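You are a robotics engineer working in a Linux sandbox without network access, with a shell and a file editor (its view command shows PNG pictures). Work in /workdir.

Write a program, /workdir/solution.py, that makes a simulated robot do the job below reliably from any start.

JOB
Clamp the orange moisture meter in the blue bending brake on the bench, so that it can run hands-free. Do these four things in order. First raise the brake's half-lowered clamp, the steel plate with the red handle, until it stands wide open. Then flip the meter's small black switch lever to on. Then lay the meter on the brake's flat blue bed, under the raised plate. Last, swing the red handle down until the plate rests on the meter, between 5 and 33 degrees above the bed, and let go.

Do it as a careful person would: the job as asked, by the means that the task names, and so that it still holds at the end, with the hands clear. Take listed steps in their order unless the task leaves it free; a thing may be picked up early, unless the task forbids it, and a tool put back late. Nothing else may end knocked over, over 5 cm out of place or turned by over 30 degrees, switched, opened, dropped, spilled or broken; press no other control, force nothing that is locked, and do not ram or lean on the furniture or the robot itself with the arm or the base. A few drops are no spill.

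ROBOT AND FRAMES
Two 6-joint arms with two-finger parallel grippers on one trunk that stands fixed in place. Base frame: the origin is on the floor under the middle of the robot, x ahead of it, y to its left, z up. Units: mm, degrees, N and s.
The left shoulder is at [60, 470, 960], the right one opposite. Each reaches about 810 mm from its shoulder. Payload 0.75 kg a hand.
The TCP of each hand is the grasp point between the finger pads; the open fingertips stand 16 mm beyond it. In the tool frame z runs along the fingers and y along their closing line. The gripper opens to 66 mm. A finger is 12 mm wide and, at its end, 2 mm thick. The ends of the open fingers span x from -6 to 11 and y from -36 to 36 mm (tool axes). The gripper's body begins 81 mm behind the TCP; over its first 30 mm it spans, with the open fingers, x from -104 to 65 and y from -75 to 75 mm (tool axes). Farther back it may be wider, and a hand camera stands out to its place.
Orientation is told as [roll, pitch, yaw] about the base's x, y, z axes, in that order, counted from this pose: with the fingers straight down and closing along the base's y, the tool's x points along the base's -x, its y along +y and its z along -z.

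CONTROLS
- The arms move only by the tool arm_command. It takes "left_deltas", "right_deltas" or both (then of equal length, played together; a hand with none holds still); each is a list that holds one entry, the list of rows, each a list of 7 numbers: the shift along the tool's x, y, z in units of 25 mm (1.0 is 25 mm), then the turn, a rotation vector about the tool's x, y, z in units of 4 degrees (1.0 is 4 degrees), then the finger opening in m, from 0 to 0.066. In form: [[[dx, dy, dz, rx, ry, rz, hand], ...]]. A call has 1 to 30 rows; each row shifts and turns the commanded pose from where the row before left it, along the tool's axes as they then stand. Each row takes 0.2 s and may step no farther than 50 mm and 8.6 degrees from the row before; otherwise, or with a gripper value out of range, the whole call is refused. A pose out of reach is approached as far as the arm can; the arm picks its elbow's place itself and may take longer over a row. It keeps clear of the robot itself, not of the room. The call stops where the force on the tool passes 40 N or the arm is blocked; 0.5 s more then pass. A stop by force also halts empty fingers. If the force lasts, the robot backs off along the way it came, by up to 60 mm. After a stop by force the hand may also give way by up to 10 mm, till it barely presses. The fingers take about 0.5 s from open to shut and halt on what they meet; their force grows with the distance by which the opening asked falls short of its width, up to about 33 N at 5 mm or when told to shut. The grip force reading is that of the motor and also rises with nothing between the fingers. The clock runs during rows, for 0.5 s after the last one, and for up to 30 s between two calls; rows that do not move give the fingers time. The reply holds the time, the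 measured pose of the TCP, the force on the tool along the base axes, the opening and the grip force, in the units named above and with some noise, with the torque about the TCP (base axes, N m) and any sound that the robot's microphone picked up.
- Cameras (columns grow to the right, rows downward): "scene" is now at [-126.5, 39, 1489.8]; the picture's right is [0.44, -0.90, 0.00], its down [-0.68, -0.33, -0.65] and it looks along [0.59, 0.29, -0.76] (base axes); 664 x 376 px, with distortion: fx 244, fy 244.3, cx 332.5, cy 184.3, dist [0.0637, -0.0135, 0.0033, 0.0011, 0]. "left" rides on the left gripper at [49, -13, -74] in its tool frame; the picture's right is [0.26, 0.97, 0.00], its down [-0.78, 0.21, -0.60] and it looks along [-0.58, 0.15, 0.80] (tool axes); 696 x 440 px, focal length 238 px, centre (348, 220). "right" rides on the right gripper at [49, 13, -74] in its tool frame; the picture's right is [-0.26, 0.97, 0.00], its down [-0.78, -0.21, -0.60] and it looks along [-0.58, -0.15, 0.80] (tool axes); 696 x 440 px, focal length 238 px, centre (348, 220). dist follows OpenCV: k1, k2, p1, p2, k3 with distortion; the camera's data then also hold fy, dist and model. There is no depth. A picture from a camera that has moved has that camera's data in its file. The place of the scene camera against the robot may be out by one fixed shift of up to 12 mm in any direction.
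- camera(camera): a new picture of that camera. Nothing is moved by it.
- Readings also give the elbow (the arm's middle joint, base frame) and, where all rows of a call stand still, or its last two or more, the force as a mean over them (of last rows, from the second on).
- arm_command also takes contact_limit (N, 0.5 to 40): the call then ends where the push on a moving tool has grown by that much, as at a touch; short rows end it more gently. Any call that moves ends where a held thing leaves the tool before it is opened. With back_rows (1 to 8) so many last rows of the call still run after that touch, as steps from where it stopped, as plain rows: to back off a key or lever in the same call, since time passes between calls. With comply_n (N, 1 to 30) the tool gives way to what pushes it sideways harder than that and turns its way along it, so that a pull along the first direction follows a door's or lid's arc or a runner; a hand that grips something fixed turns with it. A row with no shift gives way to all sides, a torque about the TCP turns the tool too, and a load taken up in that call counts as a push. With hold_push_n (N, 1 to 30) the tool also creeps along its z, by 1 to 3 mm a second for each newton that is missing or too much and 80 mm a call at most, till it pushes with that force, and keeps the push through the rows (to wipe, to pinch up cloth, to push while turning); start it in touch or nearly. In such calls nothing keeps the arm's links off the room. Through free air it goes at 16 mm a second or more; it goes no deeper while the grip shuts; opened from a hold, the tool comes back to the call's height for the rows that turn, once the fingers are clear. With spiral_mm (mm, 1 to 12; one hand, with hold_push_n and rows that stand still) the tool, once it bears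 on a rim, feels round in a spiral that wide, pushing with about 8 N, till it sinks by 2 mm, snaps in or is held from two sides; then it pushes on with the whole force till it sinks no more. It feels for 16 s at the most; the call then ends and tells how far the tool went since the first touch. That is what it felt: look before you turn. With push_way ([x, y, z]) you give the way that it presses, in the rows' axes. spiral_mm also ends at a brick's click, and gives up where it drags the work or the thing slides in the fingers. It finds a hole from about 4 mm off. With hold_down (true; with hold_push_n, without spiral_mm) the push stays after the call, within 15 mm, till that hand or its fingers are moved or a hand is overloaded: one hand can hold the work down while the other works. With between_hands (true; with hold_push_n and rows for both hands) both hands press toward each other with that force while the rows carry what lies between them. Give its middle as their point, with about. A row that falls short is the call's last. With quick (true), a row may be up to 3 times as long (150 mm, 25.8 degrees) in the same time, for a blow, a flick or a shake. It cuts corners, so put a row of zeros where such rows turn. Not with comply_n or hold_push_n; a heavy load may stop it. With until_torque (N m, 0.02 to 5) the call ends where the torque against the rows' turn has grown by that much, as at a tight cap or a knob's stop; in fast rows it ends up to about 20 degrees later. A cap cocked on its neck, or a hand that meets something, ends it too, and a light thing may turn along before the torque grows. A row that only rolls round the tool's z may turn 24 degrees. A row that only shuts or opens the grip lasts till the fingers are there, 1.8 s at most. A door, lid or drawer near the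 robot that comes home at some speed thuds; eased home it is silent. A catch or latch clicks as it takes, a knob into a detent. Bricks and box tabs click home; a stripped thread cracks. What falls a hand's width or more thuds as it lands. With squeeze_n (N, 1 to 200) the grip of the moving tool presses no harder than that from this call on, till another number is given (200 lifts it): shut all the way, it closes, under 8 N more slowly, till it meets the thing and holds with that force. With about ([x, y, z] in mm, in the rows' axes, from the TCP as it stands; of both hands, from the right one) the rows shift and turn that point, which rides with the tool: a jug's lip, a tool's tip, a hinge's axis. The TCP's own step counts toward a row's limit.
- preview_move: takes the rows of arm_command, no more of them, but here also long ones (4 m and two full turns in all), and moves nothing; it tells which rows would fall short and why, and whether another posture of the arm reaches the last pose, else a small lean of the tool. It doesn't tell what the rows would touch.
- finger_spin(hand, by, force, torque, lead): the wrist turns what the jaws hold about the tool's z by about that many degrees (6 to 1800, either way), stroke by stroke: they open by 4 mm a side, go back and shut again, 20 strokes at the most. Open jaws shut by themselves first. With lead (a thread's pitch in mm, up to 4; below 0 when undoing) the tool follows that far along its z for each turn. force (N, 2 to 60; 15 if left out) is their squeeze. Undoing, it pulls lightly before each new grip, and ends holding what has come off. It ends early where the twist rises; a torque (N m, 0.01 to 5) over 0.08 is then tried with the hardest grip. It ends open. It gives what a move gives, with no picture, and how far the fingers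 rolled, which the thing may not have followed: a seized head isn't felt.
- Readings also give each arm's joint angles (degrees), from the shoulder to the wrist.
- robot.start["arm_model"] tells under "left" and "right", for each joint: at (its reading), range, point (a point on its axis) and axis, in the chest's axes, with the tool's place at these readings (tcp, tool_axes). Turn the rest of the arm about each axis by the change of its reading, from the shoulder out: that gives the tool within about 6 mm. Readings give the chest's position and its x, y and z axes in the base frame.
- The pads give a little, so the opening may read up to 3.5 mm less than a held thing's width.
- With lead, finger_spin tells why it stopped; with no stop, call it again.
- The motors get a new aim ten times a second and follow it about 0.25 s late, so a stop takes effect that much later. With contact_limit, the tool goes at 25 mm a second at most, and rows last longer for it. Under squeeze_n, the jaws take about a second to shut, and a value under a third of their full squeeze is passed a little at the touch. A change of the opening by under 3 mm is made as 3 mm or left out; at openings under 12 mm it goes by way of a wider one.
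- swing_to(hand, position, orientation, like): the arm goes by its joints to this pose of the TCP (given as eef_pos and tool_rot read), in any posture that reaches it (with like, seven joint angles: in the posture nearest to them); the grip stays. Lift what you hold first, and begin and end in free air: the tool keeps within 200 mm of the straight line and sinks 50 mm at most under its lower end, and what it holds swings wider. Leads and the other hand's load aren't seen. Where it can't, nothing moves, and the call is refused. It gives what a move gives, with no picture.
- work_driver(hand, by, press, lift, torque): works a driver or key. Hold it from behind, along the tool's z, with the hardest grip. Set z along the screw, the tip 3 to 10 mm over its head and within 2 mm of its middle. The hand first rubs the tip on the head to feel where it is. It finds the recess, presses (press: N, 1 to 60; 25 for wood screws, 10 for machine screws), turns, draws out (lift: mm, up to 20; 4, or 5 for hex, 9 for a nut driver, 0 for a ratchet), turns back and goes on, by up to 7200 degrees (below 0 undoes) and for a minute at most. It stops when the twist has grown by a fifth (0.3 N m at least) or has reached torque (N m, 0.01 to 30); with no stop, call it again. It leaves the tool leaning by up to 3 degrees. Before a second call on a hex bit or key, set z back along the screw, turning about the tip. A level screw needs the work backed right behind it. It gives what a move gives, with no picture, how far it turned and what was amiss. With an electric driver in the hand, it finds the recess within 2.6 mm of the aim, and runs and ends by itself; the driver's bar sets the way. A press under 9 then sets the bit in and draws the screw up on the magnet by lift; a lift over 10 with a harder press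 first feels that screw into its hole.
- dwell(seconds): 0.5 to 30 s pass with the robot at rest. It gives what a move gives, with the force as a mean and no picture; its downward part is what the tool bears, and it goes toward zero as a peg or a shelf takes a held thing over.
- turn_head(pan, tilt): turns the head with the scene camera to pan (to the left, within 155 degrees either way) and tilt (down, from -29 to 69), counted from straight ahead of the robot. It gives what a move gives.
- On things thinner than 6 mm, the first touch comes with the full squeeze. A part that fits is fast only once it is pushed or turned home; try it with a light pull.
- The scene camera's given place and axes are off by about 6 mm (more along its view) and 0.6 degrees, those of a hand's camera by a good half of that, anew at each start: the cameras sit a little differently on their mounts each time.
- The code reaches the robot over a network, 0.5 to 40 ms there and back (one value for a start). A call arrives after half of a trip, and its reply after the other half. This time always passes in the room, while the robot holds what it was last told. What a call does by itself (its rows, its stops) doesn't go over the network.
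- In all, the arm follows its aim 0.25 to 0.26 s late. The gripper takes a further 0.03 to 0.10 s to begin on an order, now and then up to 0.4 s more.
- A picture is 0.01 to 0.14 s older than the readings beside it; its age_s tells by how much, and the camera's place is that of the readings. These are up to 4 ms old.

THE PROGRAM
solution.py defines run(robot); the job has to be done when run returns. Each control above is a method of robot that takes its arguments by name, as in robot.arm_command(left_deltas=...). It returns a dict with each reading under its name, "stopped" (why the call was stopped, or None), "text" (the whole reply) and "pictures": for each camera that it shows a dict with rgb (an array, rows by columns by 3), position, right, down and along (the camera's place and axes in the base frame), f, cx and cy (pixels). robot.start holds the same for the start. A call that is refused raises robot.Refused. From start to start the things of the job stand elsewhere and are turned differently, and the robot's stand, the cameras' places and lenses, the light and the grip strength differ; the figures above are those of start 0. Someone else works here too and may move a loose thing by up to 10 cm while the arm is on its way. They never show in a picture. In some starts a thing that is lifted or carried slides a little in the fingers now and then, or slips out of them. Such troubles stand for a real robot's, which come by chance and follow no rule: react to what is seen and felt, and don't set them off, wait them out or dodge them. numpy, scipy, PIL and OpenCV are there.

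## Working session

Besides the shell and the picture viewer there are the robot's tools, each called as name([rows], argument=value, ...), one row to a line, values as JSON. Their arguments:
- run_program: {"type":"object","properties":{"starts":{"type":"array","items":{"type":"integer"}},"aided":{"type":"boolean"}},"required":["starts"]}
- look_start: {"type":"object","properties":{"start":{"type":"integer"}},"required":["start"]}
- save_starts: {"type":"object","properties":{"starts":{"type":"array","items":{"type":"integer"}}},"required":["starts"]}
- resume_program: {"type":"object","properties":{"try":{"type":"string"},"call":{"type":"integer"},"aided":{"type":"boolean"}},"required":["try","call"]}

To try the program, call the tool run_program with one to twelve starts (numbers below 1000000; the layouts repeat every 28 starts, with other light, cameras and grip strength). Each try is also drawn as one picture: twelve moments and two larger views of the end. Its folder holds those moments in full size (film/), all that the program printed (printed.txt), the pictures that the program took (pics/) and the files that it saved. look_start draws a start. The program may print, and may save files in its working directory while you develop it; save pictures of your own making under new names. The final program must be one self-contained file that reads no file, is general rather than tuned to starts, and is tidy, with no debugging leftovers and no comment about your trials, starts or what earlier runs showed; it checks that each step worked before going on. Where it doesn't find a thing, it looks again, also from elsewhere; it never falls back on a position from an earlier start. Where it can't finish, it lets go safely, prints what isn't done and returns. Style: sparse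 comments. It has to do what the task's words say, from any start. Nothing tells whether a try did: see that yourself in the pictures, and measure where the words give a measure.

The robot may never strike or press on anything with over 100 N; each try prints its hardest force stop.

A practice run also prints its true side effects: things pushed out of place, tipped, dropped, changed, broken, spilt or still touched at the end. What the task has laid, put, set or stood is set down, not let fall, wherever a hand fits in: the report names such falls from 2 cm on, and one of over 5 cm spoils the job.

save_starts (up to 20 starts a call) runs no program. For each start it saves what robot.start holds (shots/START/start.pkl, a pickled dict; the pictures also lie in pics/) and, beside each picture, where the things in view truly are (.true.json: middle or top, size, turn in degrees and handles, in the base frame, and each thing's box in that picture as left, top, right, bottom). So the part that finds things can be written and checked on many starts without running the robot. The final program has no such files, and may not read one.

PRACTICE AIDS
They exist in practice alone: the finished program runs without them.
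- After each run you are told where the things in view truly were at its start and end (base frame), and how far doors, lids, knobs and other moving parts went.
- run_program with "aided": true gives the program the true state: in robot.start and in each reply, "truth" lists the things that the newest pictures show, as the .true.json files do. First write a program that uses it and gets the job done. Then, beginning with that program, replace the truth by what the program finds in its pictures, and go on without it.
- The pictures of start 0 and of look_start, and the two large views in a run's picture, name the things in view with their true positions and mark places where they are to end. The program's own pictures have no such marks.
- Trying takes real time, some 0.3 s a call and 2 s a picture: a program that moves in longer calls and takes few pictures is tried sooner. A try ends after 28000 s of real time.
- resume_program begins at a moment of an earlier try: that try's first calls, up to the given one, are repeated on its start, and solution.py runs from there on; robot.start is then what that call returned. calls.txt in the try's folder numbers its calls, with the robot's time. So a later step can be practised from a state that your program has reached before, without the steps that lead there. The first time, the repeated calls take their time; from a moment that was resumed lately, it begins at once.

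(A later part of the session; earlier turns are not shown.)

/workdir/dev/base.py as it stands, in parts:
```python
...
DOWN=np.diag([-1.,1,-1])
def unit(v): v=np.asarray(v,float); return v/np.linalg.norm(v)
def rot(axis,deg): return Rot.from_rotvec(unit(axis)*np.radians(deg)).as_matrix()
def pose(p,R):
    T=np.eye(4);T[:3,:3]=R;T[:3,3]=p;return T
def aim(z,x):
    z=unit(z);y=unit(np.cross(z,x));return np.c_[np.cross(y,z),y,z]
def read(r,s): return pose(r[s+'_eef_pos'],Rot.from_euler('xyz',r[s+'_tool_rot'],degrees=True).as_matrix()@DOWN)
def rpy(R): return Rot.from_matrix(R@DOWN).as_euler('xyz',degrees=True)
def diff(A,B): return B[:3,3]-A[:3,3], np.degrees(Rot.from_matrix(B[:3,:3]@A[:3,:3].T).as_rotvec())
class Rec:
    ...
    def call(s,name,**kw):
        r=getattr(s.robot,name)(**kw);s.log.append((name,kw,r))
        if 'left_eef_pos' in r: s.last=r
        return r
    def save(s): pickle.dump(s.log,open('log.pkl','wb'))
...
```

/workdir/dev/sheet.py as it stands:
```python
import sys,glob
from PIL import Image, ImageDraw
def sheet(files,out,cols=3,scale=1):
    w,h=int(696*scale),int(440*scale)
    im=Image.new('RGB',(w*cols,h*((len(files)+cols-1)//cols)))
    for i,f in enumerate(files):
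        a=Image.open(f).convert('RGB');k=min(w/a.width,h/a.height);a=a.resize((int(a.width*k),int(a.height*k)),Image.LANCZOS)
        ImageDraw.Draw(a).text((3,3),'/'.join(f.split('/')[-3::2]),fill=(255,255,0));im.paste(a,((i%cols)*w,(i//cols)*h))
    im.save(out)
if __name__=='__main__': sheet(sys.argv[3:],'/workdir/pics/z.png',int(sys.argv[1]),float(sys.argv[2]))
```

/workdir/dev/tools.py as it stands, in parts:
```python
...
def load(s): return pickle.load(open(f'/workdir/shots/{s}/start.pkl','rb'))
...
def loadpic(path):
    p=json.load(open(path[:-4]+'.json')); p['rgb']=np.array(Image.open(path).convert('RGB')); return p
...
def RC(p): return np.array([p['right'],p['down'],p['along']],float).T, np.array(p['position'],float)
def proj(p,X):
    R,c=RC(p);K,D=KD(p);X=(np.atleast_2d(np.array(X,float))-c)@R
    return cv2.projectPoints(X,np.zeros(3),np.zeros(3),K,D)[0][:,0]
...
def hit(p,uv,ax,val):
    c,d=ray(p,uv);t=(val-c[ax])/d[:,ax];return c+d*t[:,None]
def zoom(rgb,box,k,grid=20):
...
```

View /workdir/pics/z.png

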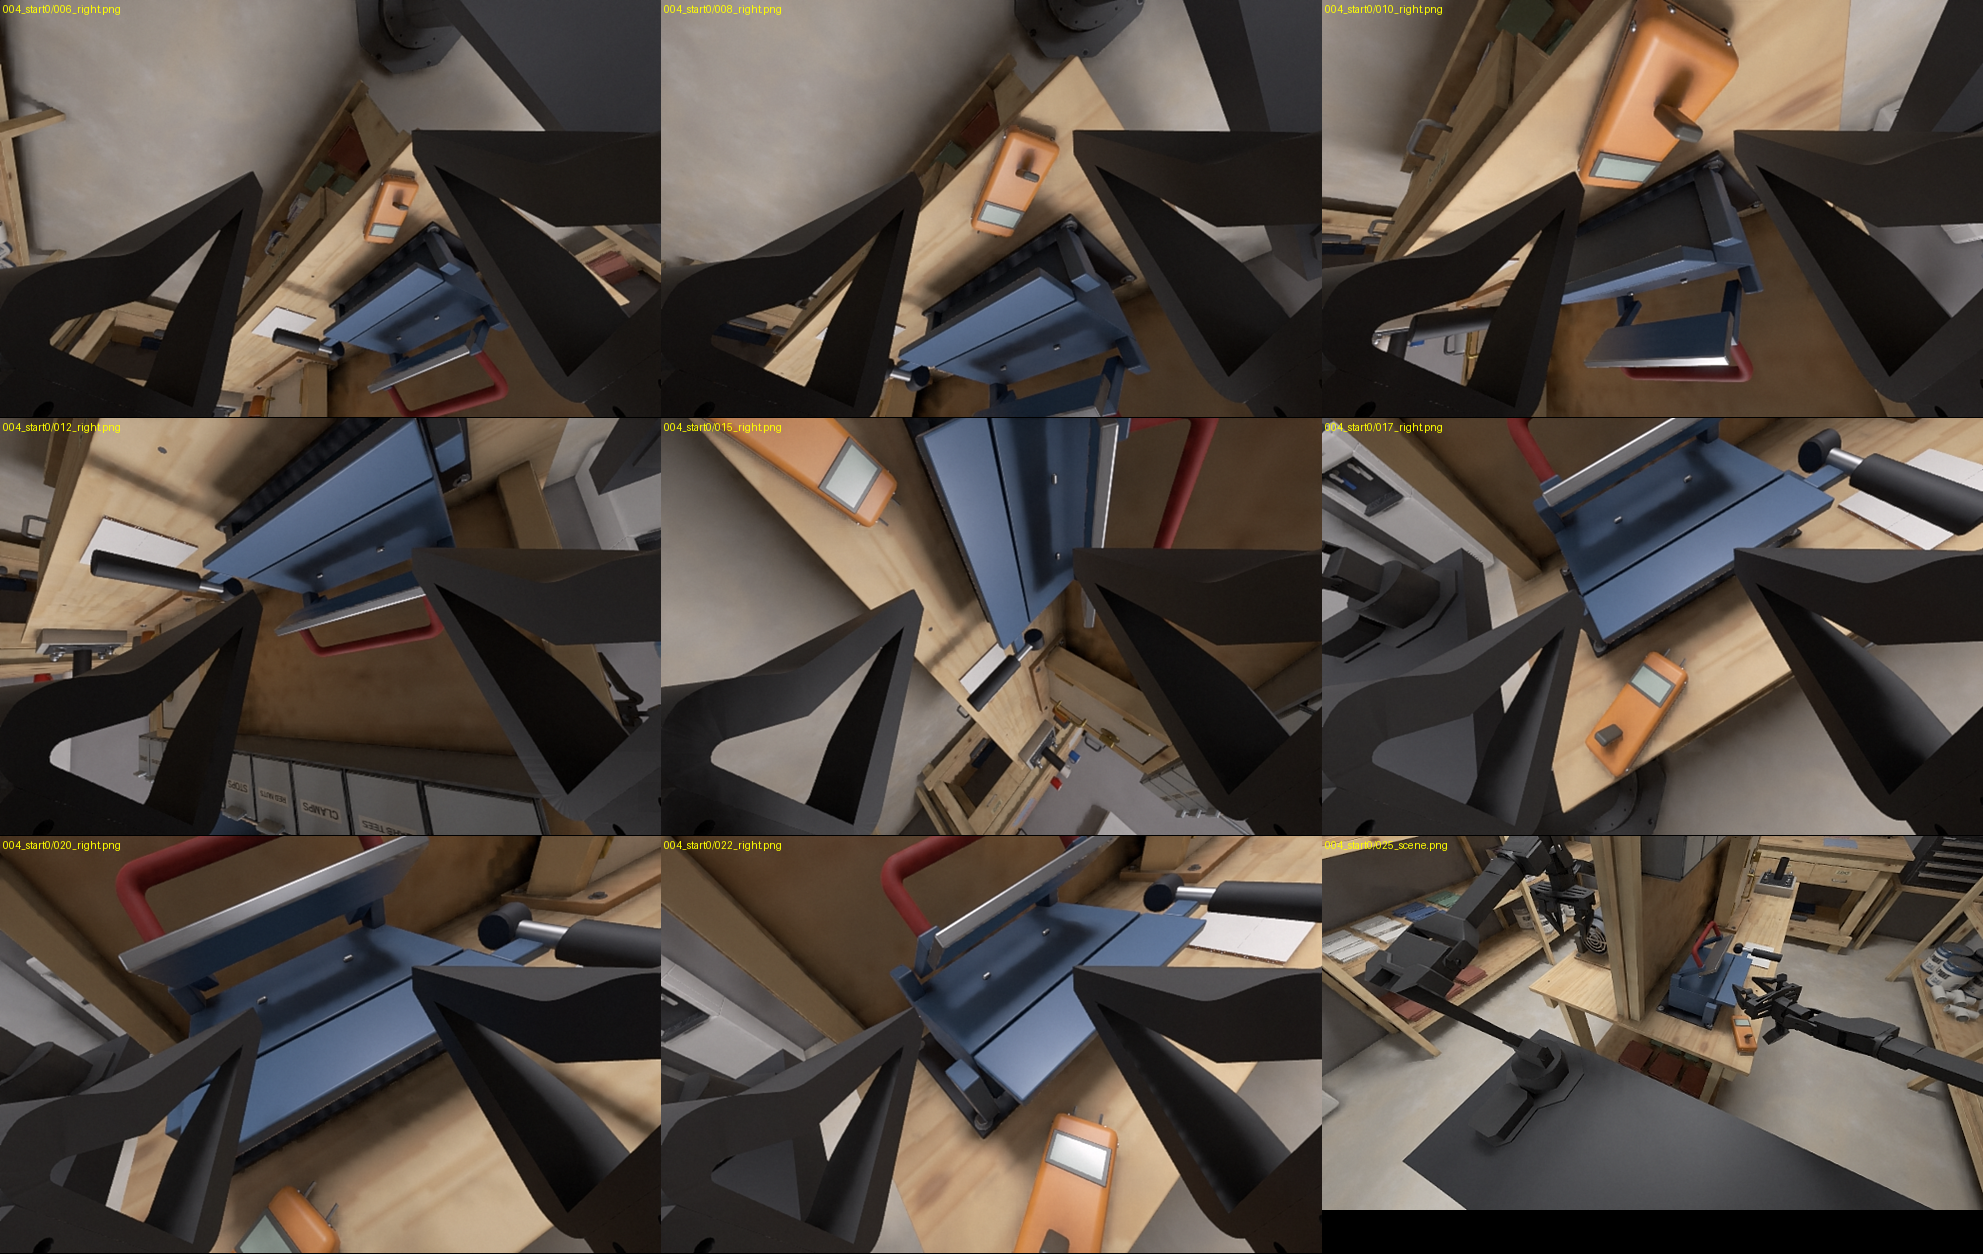

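```bash
cd /workdir/dev; python3 -c "
from tools import *
p=loadpic('../runs/004_start0/pics/022_right.png')
zoom((255*(p['rgb']/255.)**.75).astype('uint8'),(200,0,620,340),4).save('../pics/z.png')
p=loadpic('../runs/004_start0/pics/010_right.png')
zoom((255*(p['rgb']/255.)**.75).astype('uint8'),(240,0,500,420),4).save('../pics/z2.png')
"
```

```text
(no output)
```

View /workdir/pics/z.png

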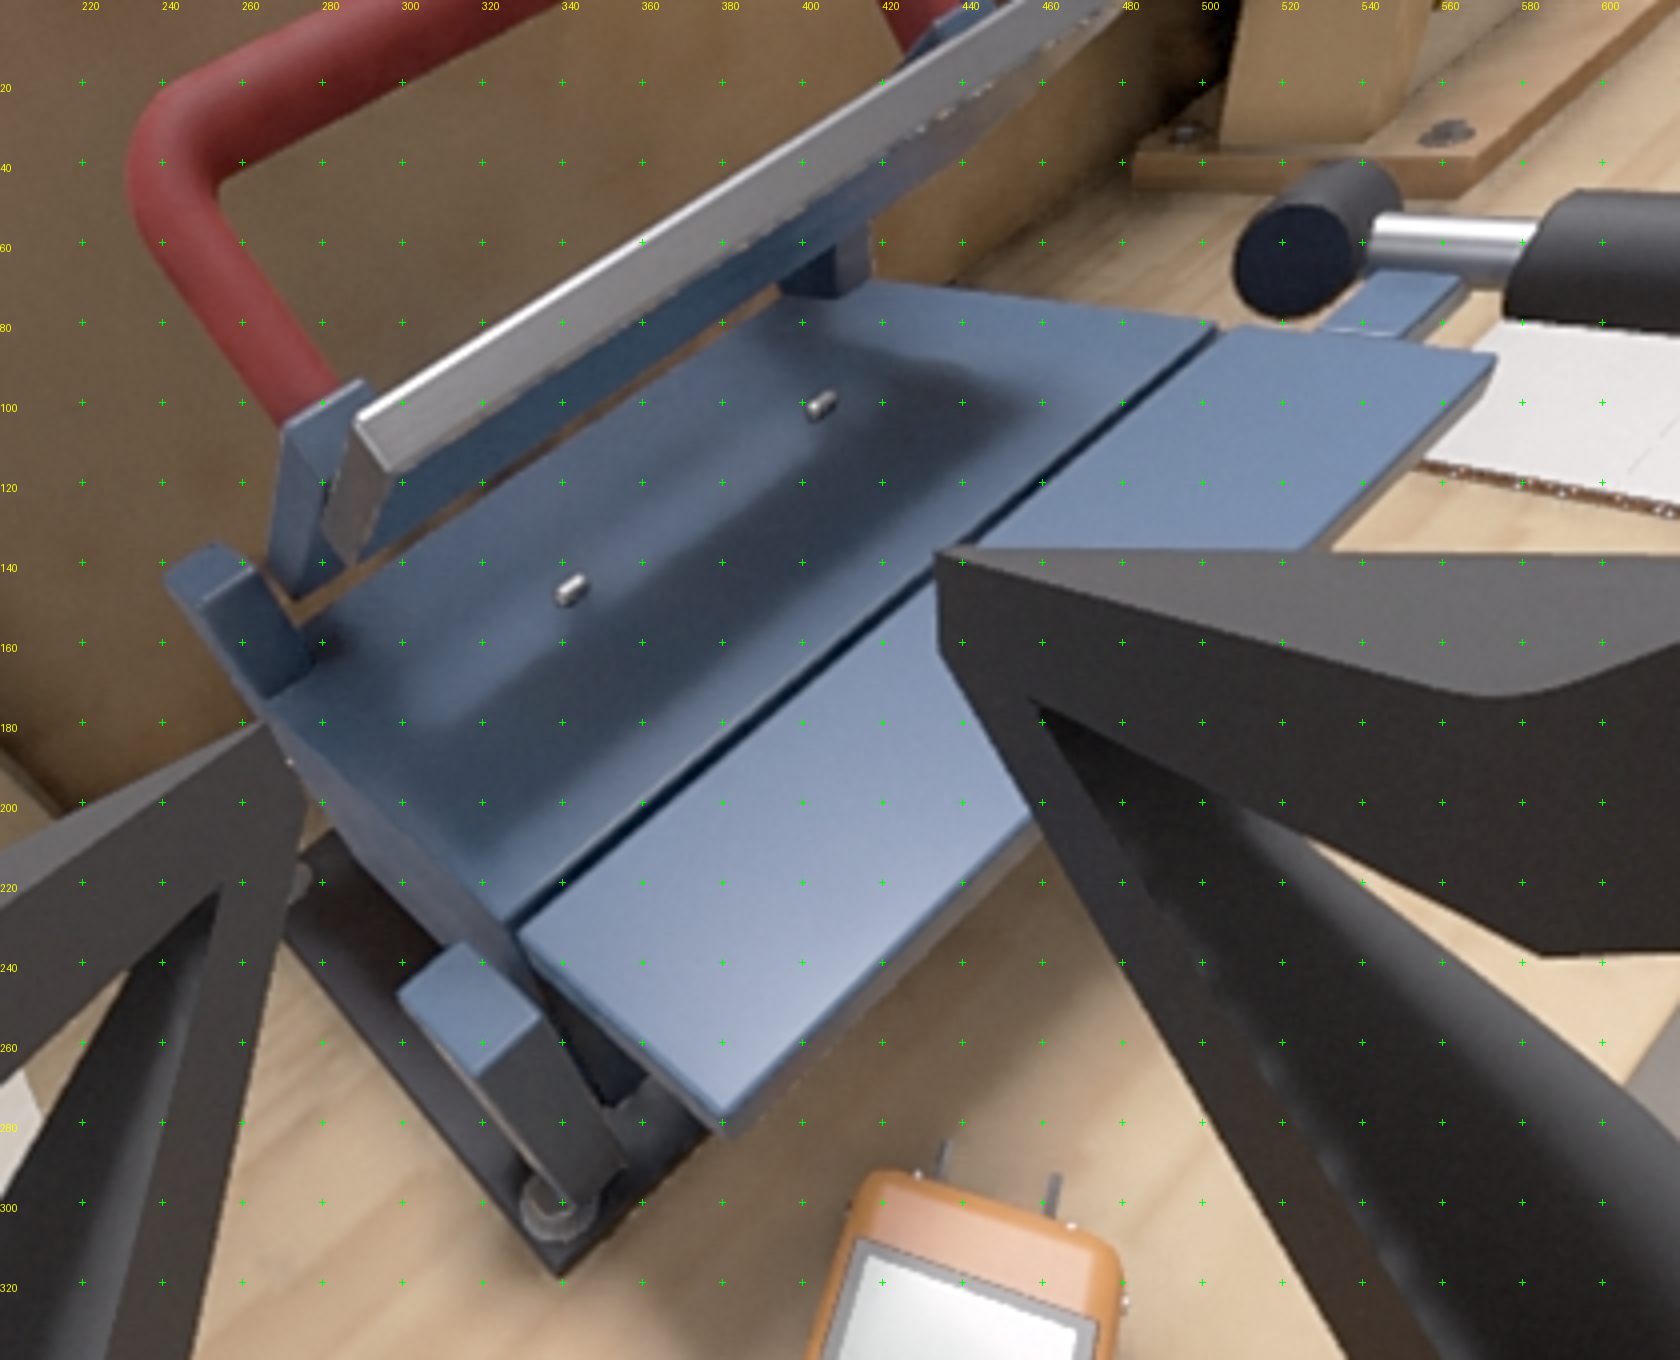

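View /workdir/pics/z2.png

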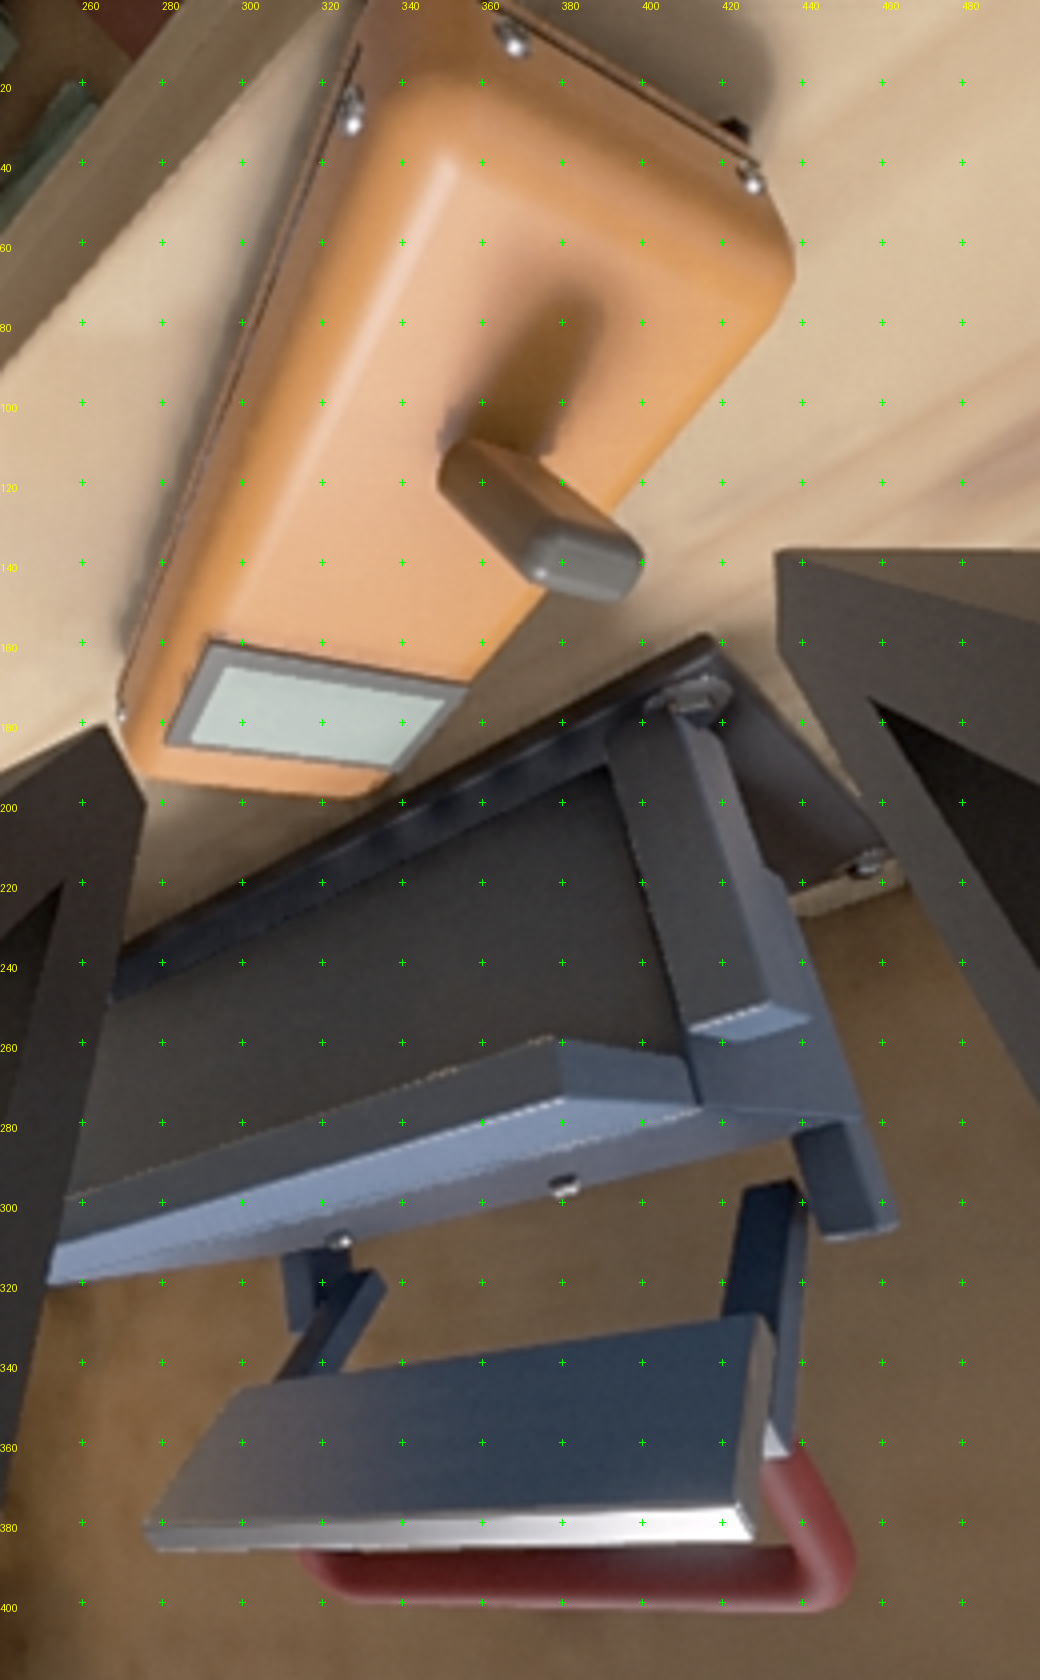

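```bash
cd /workdir/dev; cat > ba.py <<'E'
from tools import *
from scipy.optimize import least_squares
from scipy.spatial.transform import Rotation as Rot
P=dict(L=125,yl0=-185,yl1=-124,yb=-120,yp0=-12,yp1=12,zp=995,xpi=107,sx0=-160,sx1=-135,sy0=-135,sy1=-105,sz=945,Bx=170,By=-140,Lp=110,r0=-120,r1=-65,h0=-19,h1=-8,stx=50,sty=-55,zl=948)
def cl(x,y,z,a=35):
    a=np.radians(a);return (x,y*np.cos(a)+z*np.sin(a),981-y*np.sin(a)+z*np.cos(a))
O={'022':((200,0),[('-L,yl0,960',720,1115),('-L,yl1,960',519,937),('L,yl0,960',1497,356),('L,yl1,960',1226,326),('-L,yb,960',503,922),('L,yb,960',1214,322),('-L,yp0,960',268,698),('-L,yp0,zp',200,601),('-L,yp1,zp',163,577),('-xpi,yp0,zp',252,567),('-xpi,yp0,960',313,663),('sx0,sy1,sz',398,995),('sx1,sy1,sz',462,941),('sx1,sy0,sz',540,1015),('sx0,sy0,sz',476,1074),('-Bx,By,860',560,1280),('cl(-Lp,r0,h1)',355,421),('cl(-Lp,r0,h0)',388,472),('cl(-Lp,r1,h0)',353,566),('cl(-Lp,r1,h1)',322,520),('-stx,sty,962',571,590),('stx,sty,962',821,405),('-L,yl0,zl',726,1140)]),
'010':((240,0),[('-L,yl0,960',563,1100),('-L,yl0,zl',553,1038),('-L,yl1,960',697,1105),('L,yl0,960',48,1284),('cl(-Lp,r0,h0)',735,1506),('cl(-Lp,r0,h1)',752,1538),('cl(-Lp,r1,h0)',756,1316),('cl(Lp,r0,h0)',142,1523),('cl(Lp,r0,h1)',158,1549),('cl(Lp,r1,h0)',241,1388),('-Bx,By,860',706,634),('sx1,sy0,sz',689,1030),('sx0,sy0,sz',768,1005),('sx0,sy1,sz',808,1018),('sx1,sy1,sz',737,1040),('-L,yp0,960',845,1122),('-L,yp0,zp',878,1229),('-L,yp1,zp',898,1222),('-xpi,yp0,zp',820,1238),('-xpi,yp0,960',793,1135),('-stx,sty,962',564,1186),('stx,sty,962',340,1241)])}
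pics={k:loadpic(f'../runs/004_start0/pics/{k}_right.png') for k in O}
def corr(p,d):
    q=dict(p);R,c=RC(p);R=Rot.from_rotvec(np.radians(d[3:])).as_matrix()@R;q['position']=c+d[:3];q['right'],q['down'],q['along']=R.T;return q
def res(v):
    env=dict(zip(P,v),cl=cl);out=[]
    for i,(k,(o,pts)) in enumerate(O.items()):
        q=corr(pics[k],v[len(P)+6*i:][:6])
        X=np.array([eval(e,env) for e,_,_ in pts])+[570,235,0];uv=np.array([(a,b) for _,a,b in pts])/4-.5+o
        out.append((proj(q,X)-uv).ravel())
    out.append([(env['yp0']+env['yp1'])*5])
    return np.concatenate(out)
s=least_squares(res,np.r_[list(P.values()),np.zeros(12)])
np.set_printoptions(precision=1,suppress=True)
print({k:round(float(x),1) for k,x in zip(P,s.x)});print(s.x[len(P):].reshape(-1,6));print(s.fun.std(),abs(s.fun).max())
q=corr(pics['010'],s.x[len(P)+6:][:6]);
c=hit(q,np.array([(210,640),(470,686),(400,773),(165,742),(226,667),(445,700),(391,763),(188,733)])/4-.5+(240,0),2,888.5)-[431,-8,0];print(c@Rot.from_euler('z',-66,degrees=True).as_matrix())
import pickle;pickle.dump({k:corr(pics[k],s.x[len(P)+6*i:][:6]) for i,k in enumerate(O)},open('ba.pkl','wb'))
E
python3 ba.py
```

```text
{'L': 96.8, 'yl0': -145.6, 'yl1': -102.0, 'yb': -98.8, 'yp0': -9.2, 'yp1': 9.2, 'zp': 985.4, 'xpi': 83.7, 'sx0': -117.4, 'sx1': -102.5, 'sy0': -106.5, 'sy1': -83.6, 'sz': 945.4, 'Bx': 129.6, 'By': -103.9, 'Lp': 85.6, 'r0': -113.0, 'r1': -69.9, 'h0': -20.7, 'h1': -13.8, 'stx': 38.4, 'sty': -50.1, 'zl': 950.0}
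[[ 39.5  64.2 -41.7  -0.6   1.5  -1.1]
 [ 33.3  63.4   9.3  -0.5   0.1  -3.6]]
2.5311148354863087 12.485503453031782
[[ -9.5  63.3 888.5]
 [-57.   63.4 888.5]
 [-56.2  93.4 888.5]
 [ -8.4  92.8 888.5]
 [-13.6  69.2 888.5]
 [-54.3  68.4 888.5]
 [-52.8  90.3 888.5]
 [-11.8  89.1 888.5]]
```

```bash
cd /workdir/dev; python3 - <<'E'
import re
s=open('ba.py').read()
s=s.replace("zl=948)","zl=948,zb=860,zt=981,yo=0)").replace("-Bx,By,860","-Bx,By,zb")
s=s.replace("out.append([(env['yp0']+env['yp1'])*5])","out.append([(env['yp0']+env['yp1'])*5,env['zt']-981,env['yo']]);out.append((v[len(P):].reshape(-1,6)/[5,5,5,3,3,3]).ravel())")
s=s.replace("s=least_squares(res,np.r_[list(P.values()),np.zeros(12)])","s=least_squares(res,np.r_[list(P.values()),np.zeros(12)],loss='soft_l1')\nfor (e,_,_),r in zip(O['022'][1]+O['010'][1],s.fun.reshape(-1)[:90].reshape(-1,2)):\n    if abs(r).max()>1: print(e,r)")
open('ba.py','w').write(s)
E
python3 ba.py
```

```text
-L,yl1,960 [-0.64331924 -1.93991109]
L,yl0,960 [-1.14855781  0.6167322 ]
L,yl1,960 [ 1.76279409 -0.83140002]
-L,yb,960 [ 0.17501663 -1.09067609]
-L,yp0,960 [-1.00755473  0.26801102]
cl(-Lp,r0,h0) [1.41289574 0.74768665]
cl(-Lp,r1,h0) [-1.3002603  -0.28352293]
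cl(-Lp,r1,h1) [-0.82113569  1.35941332]
-L,yl0,960 [ 0.79877538 -1.11720122]
L,yl0,960 [-41.36412323   2.72541544]
-stx,sty,962 [ 0.98258283 -1.41267589]
stx,sty,962 [ 1.81842701 -2.04036912]
{'L': 128.8, 'yl0': -195.5, 'yl1': -136.4, 'yb': -131.8, 'yp0': -12.3, 'yp1': 12.3, 'zp': 993.0, 'xpi': 111.4, 'sx0': -154.3, 'sx1': -135.9, 'sy0': -145.4, 'sy1': -115.7, 'sz': 944.1, 'Bx': 169.5, 'By': -154.5, 'Lp': 105.2, 'r0': -131.7, 'r1': -74.4, 'h0': -16.9, 'h1': -7.3, 'stx': 50.0, 'sty': -60.7, 'zl': 949.2, 'zb': 859.0, 'zt': 981.0, 'yo': -0.0}
[[ 1.2 -0.7 -2.9 -0.9  1.7 -0.8]
 [-0.3 -0.3  6.1  1.2 -0.2 -1.3]]
4.082749413198891 41.36412322979763
[[ 27.7   7.  888.5]
 [-20.8   6.6 888.5]
 [-21.7  37.8 888.5]
 [ 27.4  37.3 888.5]
 [ 23.2  13.  888.5]
 [-18.3  11.8 888.5]
 [-18.   34.6 888.5]
 [ 24.1  33.4 888.5]]
```

```bash
cd /workdir; cat > dev/kin.py <<'E'
class Chain:
    """Kinematics of one arm (spherical wrist), from robot.start['arm_model']."""
    def __init__(s,start,side):
        m=start['arm_model'][side];s.side=side
        chest=np.array(start['chest position']);k=[0,1,3,4,5,6]
        s.at=np.array(m['at'])[k];s.range=np.array(m['range'])[k]
        s.pt=np.array(m['point'])[k]+chest;s.ax=np.array([unit(a) for a in np.array(m['axis'])[k]])
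        u,_,vt=np.linalg.svd(np.array(m['tool_axes']).T);s.T0=pose(np.array(m['tcp'])+chest,u@vt)
    def fk(s,q):
        T=np.eye(4)
        for a,p,d in zip(s.ax,s.pt,np.asarray(q)-s.at):
            R=rot(a,d);T=T@pose(p-R@p,R)
        return T@s.T0
    def ik(s,T,q):
        from scipy.optimize import least_squares
        f=lambda q:np.concatenate(diff(T,s.fk(q)))*[1,1,1,4,4,4]
        return least_squares(f,q).x
def joints(r,side): return np.array(r[side+'_joint angles'])[[0,1,3,4,5,6]]
E
cat > dev/e2.py <<'E'
def run(robot):
    R=Rec(robot);C={s:Chain(robot.start,s) for s in('left','right')};rng=np.random.default_rng(0)
    def go(s,T,**k):
        r=R.go(s,T,**k);q=joints(r,s);print('     dq',np.round(q-C[s].ik(T,q),2).tolist(),'fk',*diff(read(r,s),C[s].fk(q)))
    try:
        go('left',pose([200,470,1158],DOWN))
        go('left',pose([200,250,1158],rot([0,0,1],-57)@DOWN))
        L=pose([170,60,1200],aim([0,-1,-.01],[0,0,-1]))
        r=R.call('swing_to',hand='left',position=[170,60,1200],orientation=list(rpy(L[:3,:3])));print(r['text']);R.cmd['left']=L
        go('left',L,hold=2)
        R.call('turn_head',pan=20,tilt=45);R.call('camera',camera='scene')
        go('right',pose([300,-200,1200],rot([0,0,1],50)@DOWN))
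        go('right',pose([230,-80,1200],aim([0,1,-.6],[0,0,-1])));R.call('camera',camera='right')
        for a in (90,170):
            go('left',pose([170,60,1200],L[:3,:3]@rot([0,0,1],a)));R.call('camera',camera='scene');R.call('camera',camera='right')
        go('left',pose([170,60,1200],L[:3,:3]@rot([0,0,1],90)),grip=0.0,hold=3);R.call('camera',camera='scene');R.call('camera',camera='left');R.call('camera',camera='right')
        T=pose([380,-90,1020],aim([.2,.4,-.85],[-.4,-.9,0]))
        go('right',T)
        for d in ([0,0,5],[0,0,10],[0,0,20],[0,0,30],[0,0,25],[0,0,20],[0,0,10],[0,0,0],[0,0,-10],[0,0,-20],[0,0,-20],[4,0,-20],[8,0,-20],[12,0,-20],[8,0,-20],[4,0,-20],[0,0,-20],[0,0,-20]):
            go('right',pose(T[:3,3]+d,T[:3,:3]))
    finally: R.save()
E
cat dev/base.py dev/kin.py dev/e2.py > solution.py
```

```text
(no output)
```

run_program(starts=[0])

```text
start 0: the program ran to its end; ended at 38 s after 38 calls; force stops 0; side effects: none; picture: runs/005_start0/film.png
truly, at the start (base frame, mm): flashing brake clamp middle [570.0, 170.0, 1035.0], turned to 35.0 degrees (shut 0.0, open 85.0); moisture meter power switch middle [394.0, -25.0, 904.0], turned to -0.0 degrees (shut 0.0, open 50.0); moisture meter middle [431.0, -8.0, 874.0], turned -66.0 degrees; flashing brake bed top [570.0, 105.0, 960.0], turned 0.0 degrees; emergency light cord middle [565.0, 413.0, 1117.0]; anchors tilt bin middle [487.0, 267.0, 1321.0], turned to -0.0 degrees (shut 0.0, open 42.0); duct fan wheel middle [577.0, 620.0, 960.0], turned to -0.0 degrees (shut 0.0, open 360.0); barb tees tilt bin middle [612.0, 267.0, 1321.0], turned to -0.0 degrees (shut 0.0, open 42.0)
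truly, at the end (base frame, mm): flashing brake clamp middle [570.0, 170.0, 1035.0], turned to 35.0 degrees (shut 0.0, open 85.0); moisture meter power switch middle [394.0, -25.0, 904.0], turned to -0.0 degrees (shut 0.0, open 50.0); moisture meter middle [431.0, -8.0, 874.0], turned -66.0 degrees; flashing brake bed top [570.0, 105.0, 960.0], turned 0.0 degrees; flashing brake apron lever middle [633.0, 56.0, 957.0], turned to -0.0 degrees (shut 0.0, open 92.0); anchors tilt bin middle [487.0, 267.0, 1321.0], turned to -0.0 degrees (shut 0.0, open 42.0)
truly, parts that move: flashing brake clamp turns from 0 (shut) to 85 (open) degrees: 35 at the start, 35 to 35 on the way, 35 at the end; moisture meter power switch turns from 0 (shut) to 50 (open) degrees: -0 at the start, -0 to -0 on the way, -0 at the end; anchors tilt bin turns from 0 (shut) to 42 (open) degrees: -0 at the start, -0 to -0 on the way, -0 at the end; duct fan wheel turns from 0 (shut) to 360 (open) degrees: -0 at the start, -0 to -0 on the way, -0 at the end; barb tees tilt bin turns from 0 (shut) to 42 (open) degrees: -0 at the start, -0 to -0 on the way, -0 at the end; flashing brake apron lever turns from 0 (shut) to 92 (open) degrees: -0 at the start, -0 to -0 on the way, -0 at the end
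] [ 0.  0. -0.]
29 right t 31.1 at [ 381.4  -90.7 1011.7] err [ 1.4 -0.7  1.7] [-0.5 -0.4 -0.2] F [2.2, 1.6, 7.1] open 65.9 q [47.0, 10.4, 0.0, 90.3, 8.6, 53.0, -23.0] stop None []
     dq [0.15, 0.03, -0.36, -1.01, 0.34, 0.63] fk [-0.2 -0.  -0.5] [-0. -0. -0.]
30 right t 31.9 at [ 381.6  -90.4 1002.1] err [ 1.6 -0.4  2.1] [-0.5 -0.5 -0.2] F [1.1, 1.8, 6.9] open 65.9 q [47.0, 10.8, 0.0, 91.6, 8.8, 51.3, -23.4] stop None []
     dq [0.15, 0.04, -0.47, -1.05, 0.42, 0.61] fk [-0.2 -0.2 -0.4] [-0.1  0.   0.1]
31 right t 32.6 at [ 381.5  -90.5 1001.7] err [ 1.5 -0.5  1.7] [-0.5 -0.5 -0.2] F [1.4, 2.0, 7.0] open 65.9 q [47.0, 10.8, 0.0, 91.6, 8.9, 51.2, -23.4] stop None []
     dq [0.15, 0.04, -0.47, -0.95, 0.32, 0.61] fk [-0.1  0.3  0.2] [ 0.1 -0.   0.1]
32 right t 33.3 at [382.9 -91.1 997.9] err [-1.1 -1.1 -2.1] [-0.8 -0.3 -0.1] F [-9.3, -6.4, -1.6] open 65.9 q [46.7, 11.2, 0.0, 91.6, 9.1, 51.2, -23.9] stop None []
     dq [0.26, -0.07, 0.24, -0.95, 0.05, 0.57] fk [ 0.3 -0.2  0.6] [0.1 0.  0. ]
33 right t 34.0 at [386.3 -92.1 996.8] err [-1.7 -2.1 -3.2] [-0.8 -0.2 -0.1] F [-11.6, -10.4, -4.4] open 65.9 q [46.3, 11.7, 0.0, 91.2, 9.2, 51.4, -24.3] stop None []
     dq [0.26, -0.08, 0.57, -1.04, -0.02, 0.62] fk [ 0.3 -0.2 -0.3] [-0.1  0.   0. ]
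34 right t 34.8 at [390.  -91.1 996.6] err [-2.  -1.1 -3.4] [-0.8 -0.2 -0.1] F [-11.6, -10.8, -5.6] open 65.9 q [46.0, 12.3, 0.0, 90.4, 9.4, 51.6, -24.6] stop None []
     dq [0.36, -0.0, 0.5, -1.03, -0.1, 0.76] fk [ 0.4 -0.2 -0.2] [ 0.  0. -0.]
35 right t 35.5 at [390.5 -91.5 996.6] err [ 2.5 -1.5 -3.4] [-0.8 -0.1 -0.2] F [2.1, 1.5, 2.9] open 65.9 q [45.9, 12.3, 0.0, 90.4, 9.5, 51.6, -24.6] stop None []
     dq [-0.14, 0.52, -0.23, -0.74, 0.18, 0.32] fk [ 0.3 -0.2 -0.2] [ 0.1  0.  -0.1]
36 right t 36.2 at [387.2 -91.  993.7] err [ 3.2 -1.  -6.3] [-1.   0.2 -0.2] F [8.1, 7.0, 4.8] open 65.9 q [46.3, 12.3, 0.0, 90.9, 9.4, 51.5, -24.2] stop None []
     dq [-0.14, 1.03, -0.46, -0.65, 0.35, 0.27] fk [-0.1  0.1 -0.5] [-0.   0.1 -0. ]
37 right t 36.9 at [384.  -91.1 989.3] err [  4.   -1.1 -10.7] [-1.4  0.6 -0.1] F [10.5, 9.9, 4.1] open 65.9 q [46.6, 12.3, 0.0, 91.6, 9.2, 51.2, -23.9] stop None []
     dq [-0.25, 1.54, -0.47, -0.65, 0.32, 0.11] fk [ 0.1 -0.1 -0.3] [-0.  -0.  -0.1]
38 right t 37.6 at [383.8 -91.2 989.1] err [  3.8  -1.2 -10.9] [-1.4  0.6 -0.1] F [10.6, 9.8, 3.4] open 65.9 q [46.6, 12.2, 0.0, 91.7, 9.2, 51.2, -23.9] stop None []
     dq [-0.25, 1.44, -0.37, -0.65, 0.32, 0.11] fk [ 0.  -0.3  0.1] [-0.  -0.  -0.1]
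```

```bash
cd /workdir; grep -E "^[0-9]+ (left|right)|dq" runs/005_start0/printed.txt | paste - - | sed -E 's/ F \[[^]]*\] open [0-9.]+//; s/stop None \[\]//; s/fk .*//; s/ t [0-9.]+ at \[[^]]*\]//' | head -20; python3 dev/sheet.py 3 0.9 $(ls runs/005_start0/pics/*.png | tail -9)
```

```text
1 left err [ 4.3 -1.4  0.5] [-0.1 -0.2 -0.1] q [0.5, -36.5, 0.0, 102.5, 0.1, 113.8, 0.3] 	     dq [0.55, 0.64, -0.48, 0.1, -0.41, 0.4] 
2 left err [-0.1  3.5 -2.1] [ 0.9 -0.   0.5] q [57.6, -16.0, 0.0, 88.3, -0.5, 108.4, 0.9] 	     dq [0.09, -0.18, 0.54, -0.51, 0.29, 0.44] 
4 left err [  2.  -5. -11.] [ 1.5  0.4 -0.3] q [62.3, -20.5, 0.0, 123.1, 108.6, 29.5, -111.9] 	     dq [-0.05, 1.46, -0.06, -0.57, 0.08, 0.23] 
7 right err [ 1.3 -0.6  0.2] [-0.6 -0.  -0.4] q [48.3, 8.8, 0.0, 50.6, -0.4, 121.0, -1.6] 	     dq [-0.09, 0.41, -0.6, -0.4, 0.54, 0.07] 
8 right err [ 4.9  3.1 -9.9] [-1.9 -0.1 -0.4] q [52.4, -13.8, 0.0, 97.4, 39.5, 52.8, -49.1] 	     dq [0.23, 1.28, -0.43, -1.89, 0.13, 0.88] 
10 left err [  3.   -3.6 -14.7] [ 2.3 25.   0.6] q [62.1, -20.7, 0.0, 123.4, 107.1, 29.4, -176.0] 	     dq [-0.27, 1.27, 0.24, -2.19, 0.02, 26.23] 
13 left err [  2.1  -3.2 -12.9] [  2.5 102.4   3.5] q [62.1, -20.9, 0.0, 122.8, 104.1, 29.2, -175.7] 	     dq [-0.27, 1.07, -0.37, -5.27, -0.23, 106.6] 
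16 left err [ 3.5 -2.6 -9.3] [  2.1 101.9   3.2] q [61.8, -21.1, 0.0, 122.5, 104.1, 29.3, -95.8] 	     dq [-0.57, 0.87, -0.66, -5.19, -0.08, 106.43] 
20 right err [-1.6 -0.8 -0.3] [-0.6 -0.   0.2] q [47.1, 10.0, 0.0, 89.2, 8.9, 54.9, -23.1] 	     dq [0.25, -0.03, 0.02, -0.49, 0.45, 0.15] 
21 right err [-0.8 -1.1 -4. ] [-0.9  0.1  0.1] q [47.0, 10.2, 0.0, 88.6, 8.7, 55.7, -22.9] 	     dq [0.15, 0.31, 0.19, -0.59, 0.35, 0.17] 
22 right err [-0.6 -1.  -5.5] [-1.1  0.3  0.2] q [47.0, 10.2, 0.0, 87.8, 8.6, 56.6, -22.7] 	     dq [0.15, 0.45, 0.17, -0.59, 0.35, 0.2] 
23 right err [-0.8 -1.2 -8.6] [-1.3  0.5  0.1] q [47.0, 10.2, 0.0, 86.4, 8.4, 58.4, -22.4] 	     dq [0.15, 0.66, 0.4, -0.6, 0.33, 0.15] 
24 right err [ -0.7  -0.8 -10.4] [-1.4  0.6  0.1] q [47.0, 10.2, 0.0, 84.7, 8.2, 60.1, -22.0] 	     dq [0.15, 0.82, 0.4, -0.63, 0.19, 0.21] 
25 right err [ 0.7  0.  -4.2] [-1.2  0.4 -0. ] q [47.0, 10.2, 0.0, 84.6, 8.2, 59.8, -22.0] 	     dq [0.15, 0.75, -0.56, -0.71, 0.82, 0.38] 
26 right err [ 1.6  0.4 -1.7] [-0.9  0.  -0.1] q [47.0, 10.2, 0.0, 85.2, 8.2, 58.8, -22.0] 	     dq [0.15, 0.66, -0.8, -0.8, 0.73, 0.55] 
27 right err [ 1.2 -0.4 -2. ] [-0.8 -0.1 -0.3] q [47.0, 10.2, 0.0, 87.2, 8.2, 56.7, -22.2] 	     dq [0.15, 0.45, -0.43, -0.99, 0.45, 0.7] 
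28 right err [ 1.  -0.8 -0.2] [-0.7 -0.3 -0.1] q [47.0, 10.2, 0.0, 88.9, 8.5, 54.8, -22.7] 	     dq [0.15, 0.17, -0.28, -0.89, 0.35, 0.55] 
29 right err [ 1.4 -0.7  1.7] [-0.5 -0.4 -0.2] q [47.0, 10.4, 0.0, 90.3, 8.6, 53.0, -23.0] 	     dq [0.15, 0.03, -0.36, -1.01, 0.34, 0.63] 
30 right err [ 1.6 -0.4  2.1] [-0.5 -0.5 -0.2] q [47.0, 10.8, 0.0, 91.6, 8.8, 51.3, -23.4] 	     dq [0.15, 0.04, -0.47, -1.05, 0.42, 0.61] 
31 right err [ 1.5 -0.5  1.7] [-0.5 -0.5 -0.2] q [47.0, 10.8, 0.0, 91.6, 8.9, 51.2, -23.4] 	     dq [0.15, 0.04, -0.47, -0.95, 0.32, 0.61] 
```

View /workdir/pics/z.png

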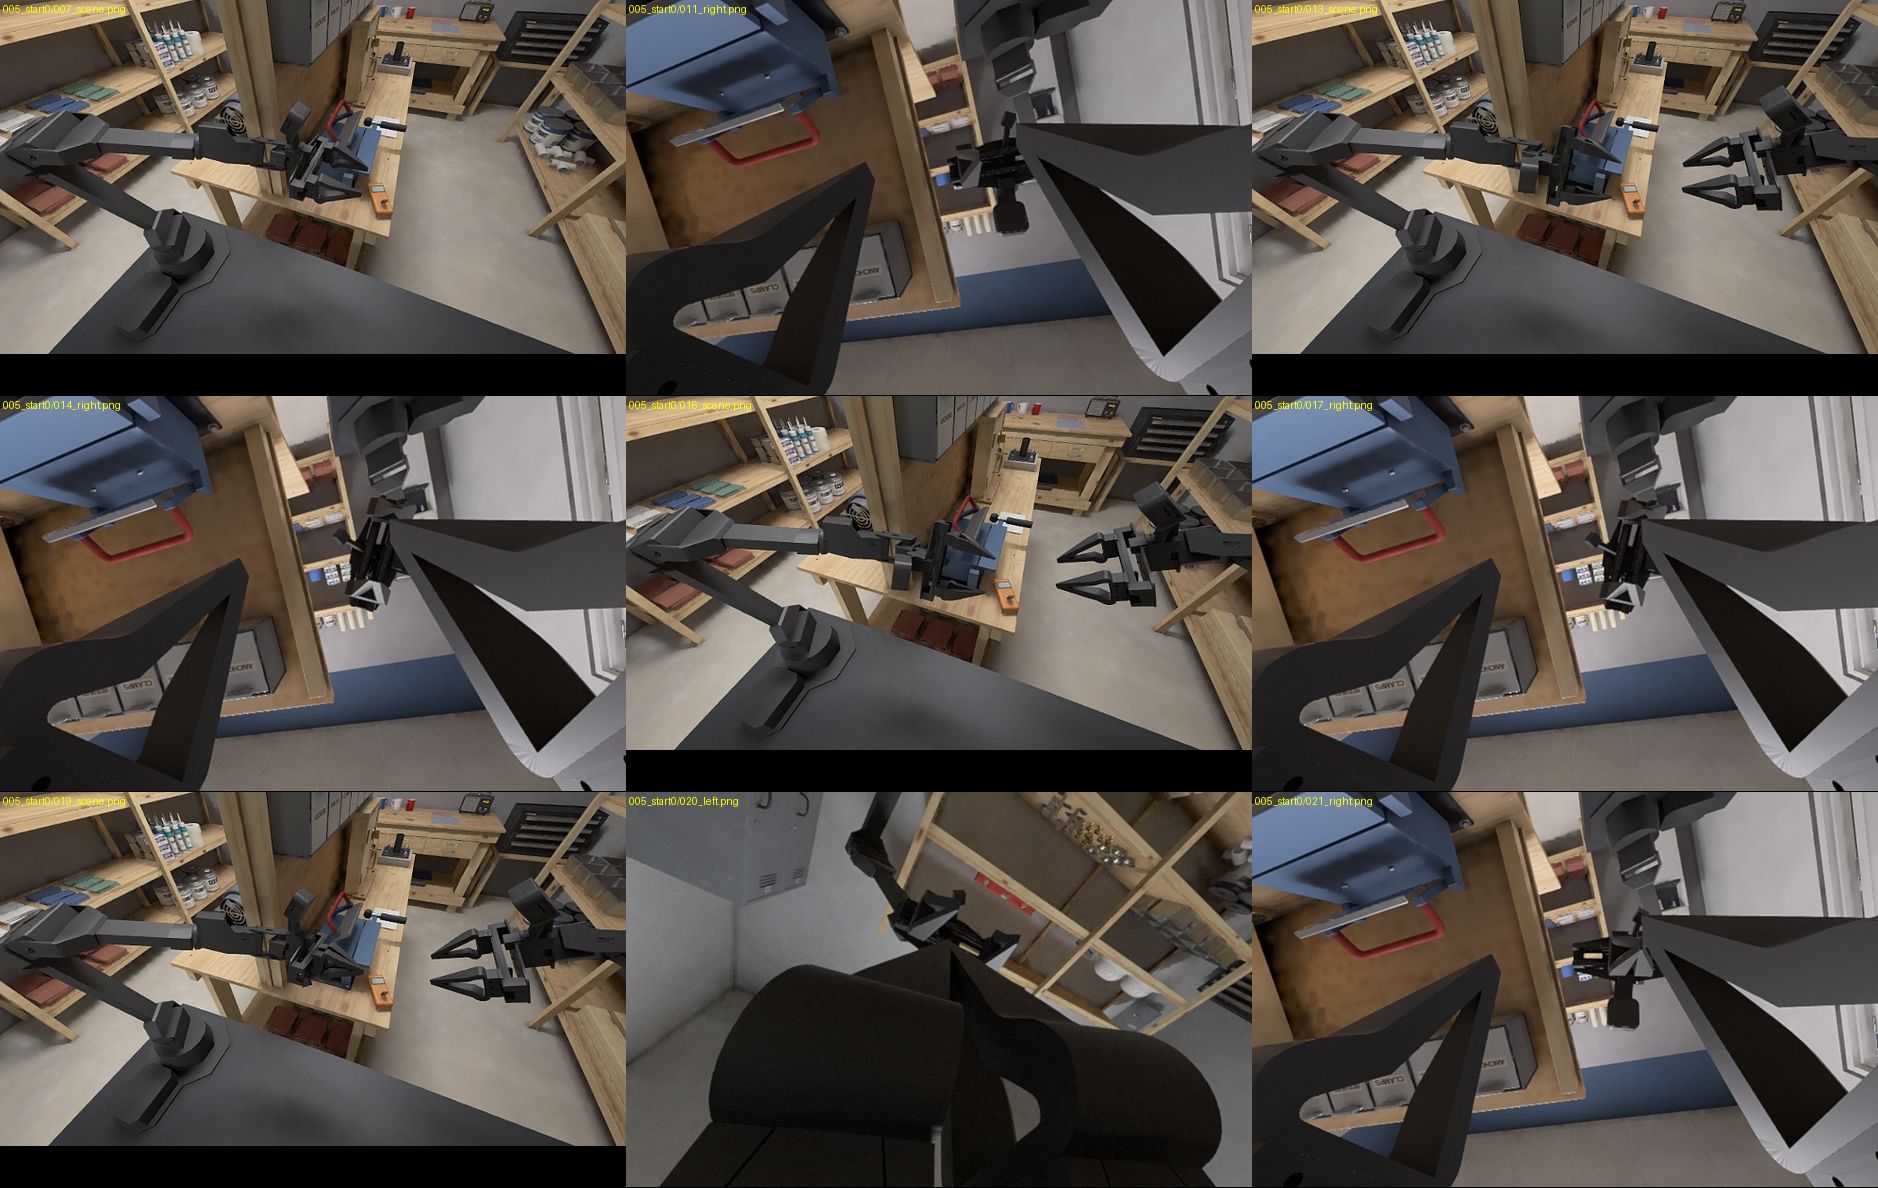

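```bash
cd /workdir/dev; python3 -c "
from tools import *
from base import *
L=pickle.load(open('../runs/005_start0/log.pkl','rb'))
out=Image.new('RGB',(1800,1500))
def draw(p,T,box,k):
    im=zoom((255*(p['rgb']/255.)**.6).astype('uint8'),box,k,0);d=ImageDraw.Draw(im)
    def B(lo,hi,col):
        c=np.array([[x,y,z] for x in(lo[0],hi[0]) for y in (lo[1],hi[1]) for z in (lo[2],hi[2])]);uv=(proj(p,c@T[:3,:3].T+T[:3,3])+.5-box[:2])*k
        for i in range(8):
            for b in(1,2,4):
                if not i&b: d.line([*uv[i],*uv[i|b]],fill=col)
    B((-6,-36,-2),(11,36,16),'yellow');B((-35,-64,-111),(25,64,-81),'red');B((-104,-22,-135),(-55,22,-95),'cyan');B((-30,-25,-200),(30,25,-111),'lime')
    return im
r=L[13][2];p=L[14][2]['pictures']['scene'];out.paste(draw(p,read(r,'right'),(464,70,664,250),4),(0,0))
out.paste(draw(p,read(r,'left'),(200,100,440,260),4),(820,0))
r=L[16][2];p=L[17][2]['pictures']['scene'];out.paste(draw(p,read(r,'left'),(200,80,440,260),4),(820,720))
p=L[19][2]['pictures']['right'];out.paste(draw(p,read(r,'left'),(335,110,465,270),5),(0,720))
out.save('../pics/z.png')
"
```

```text
(no output)
```

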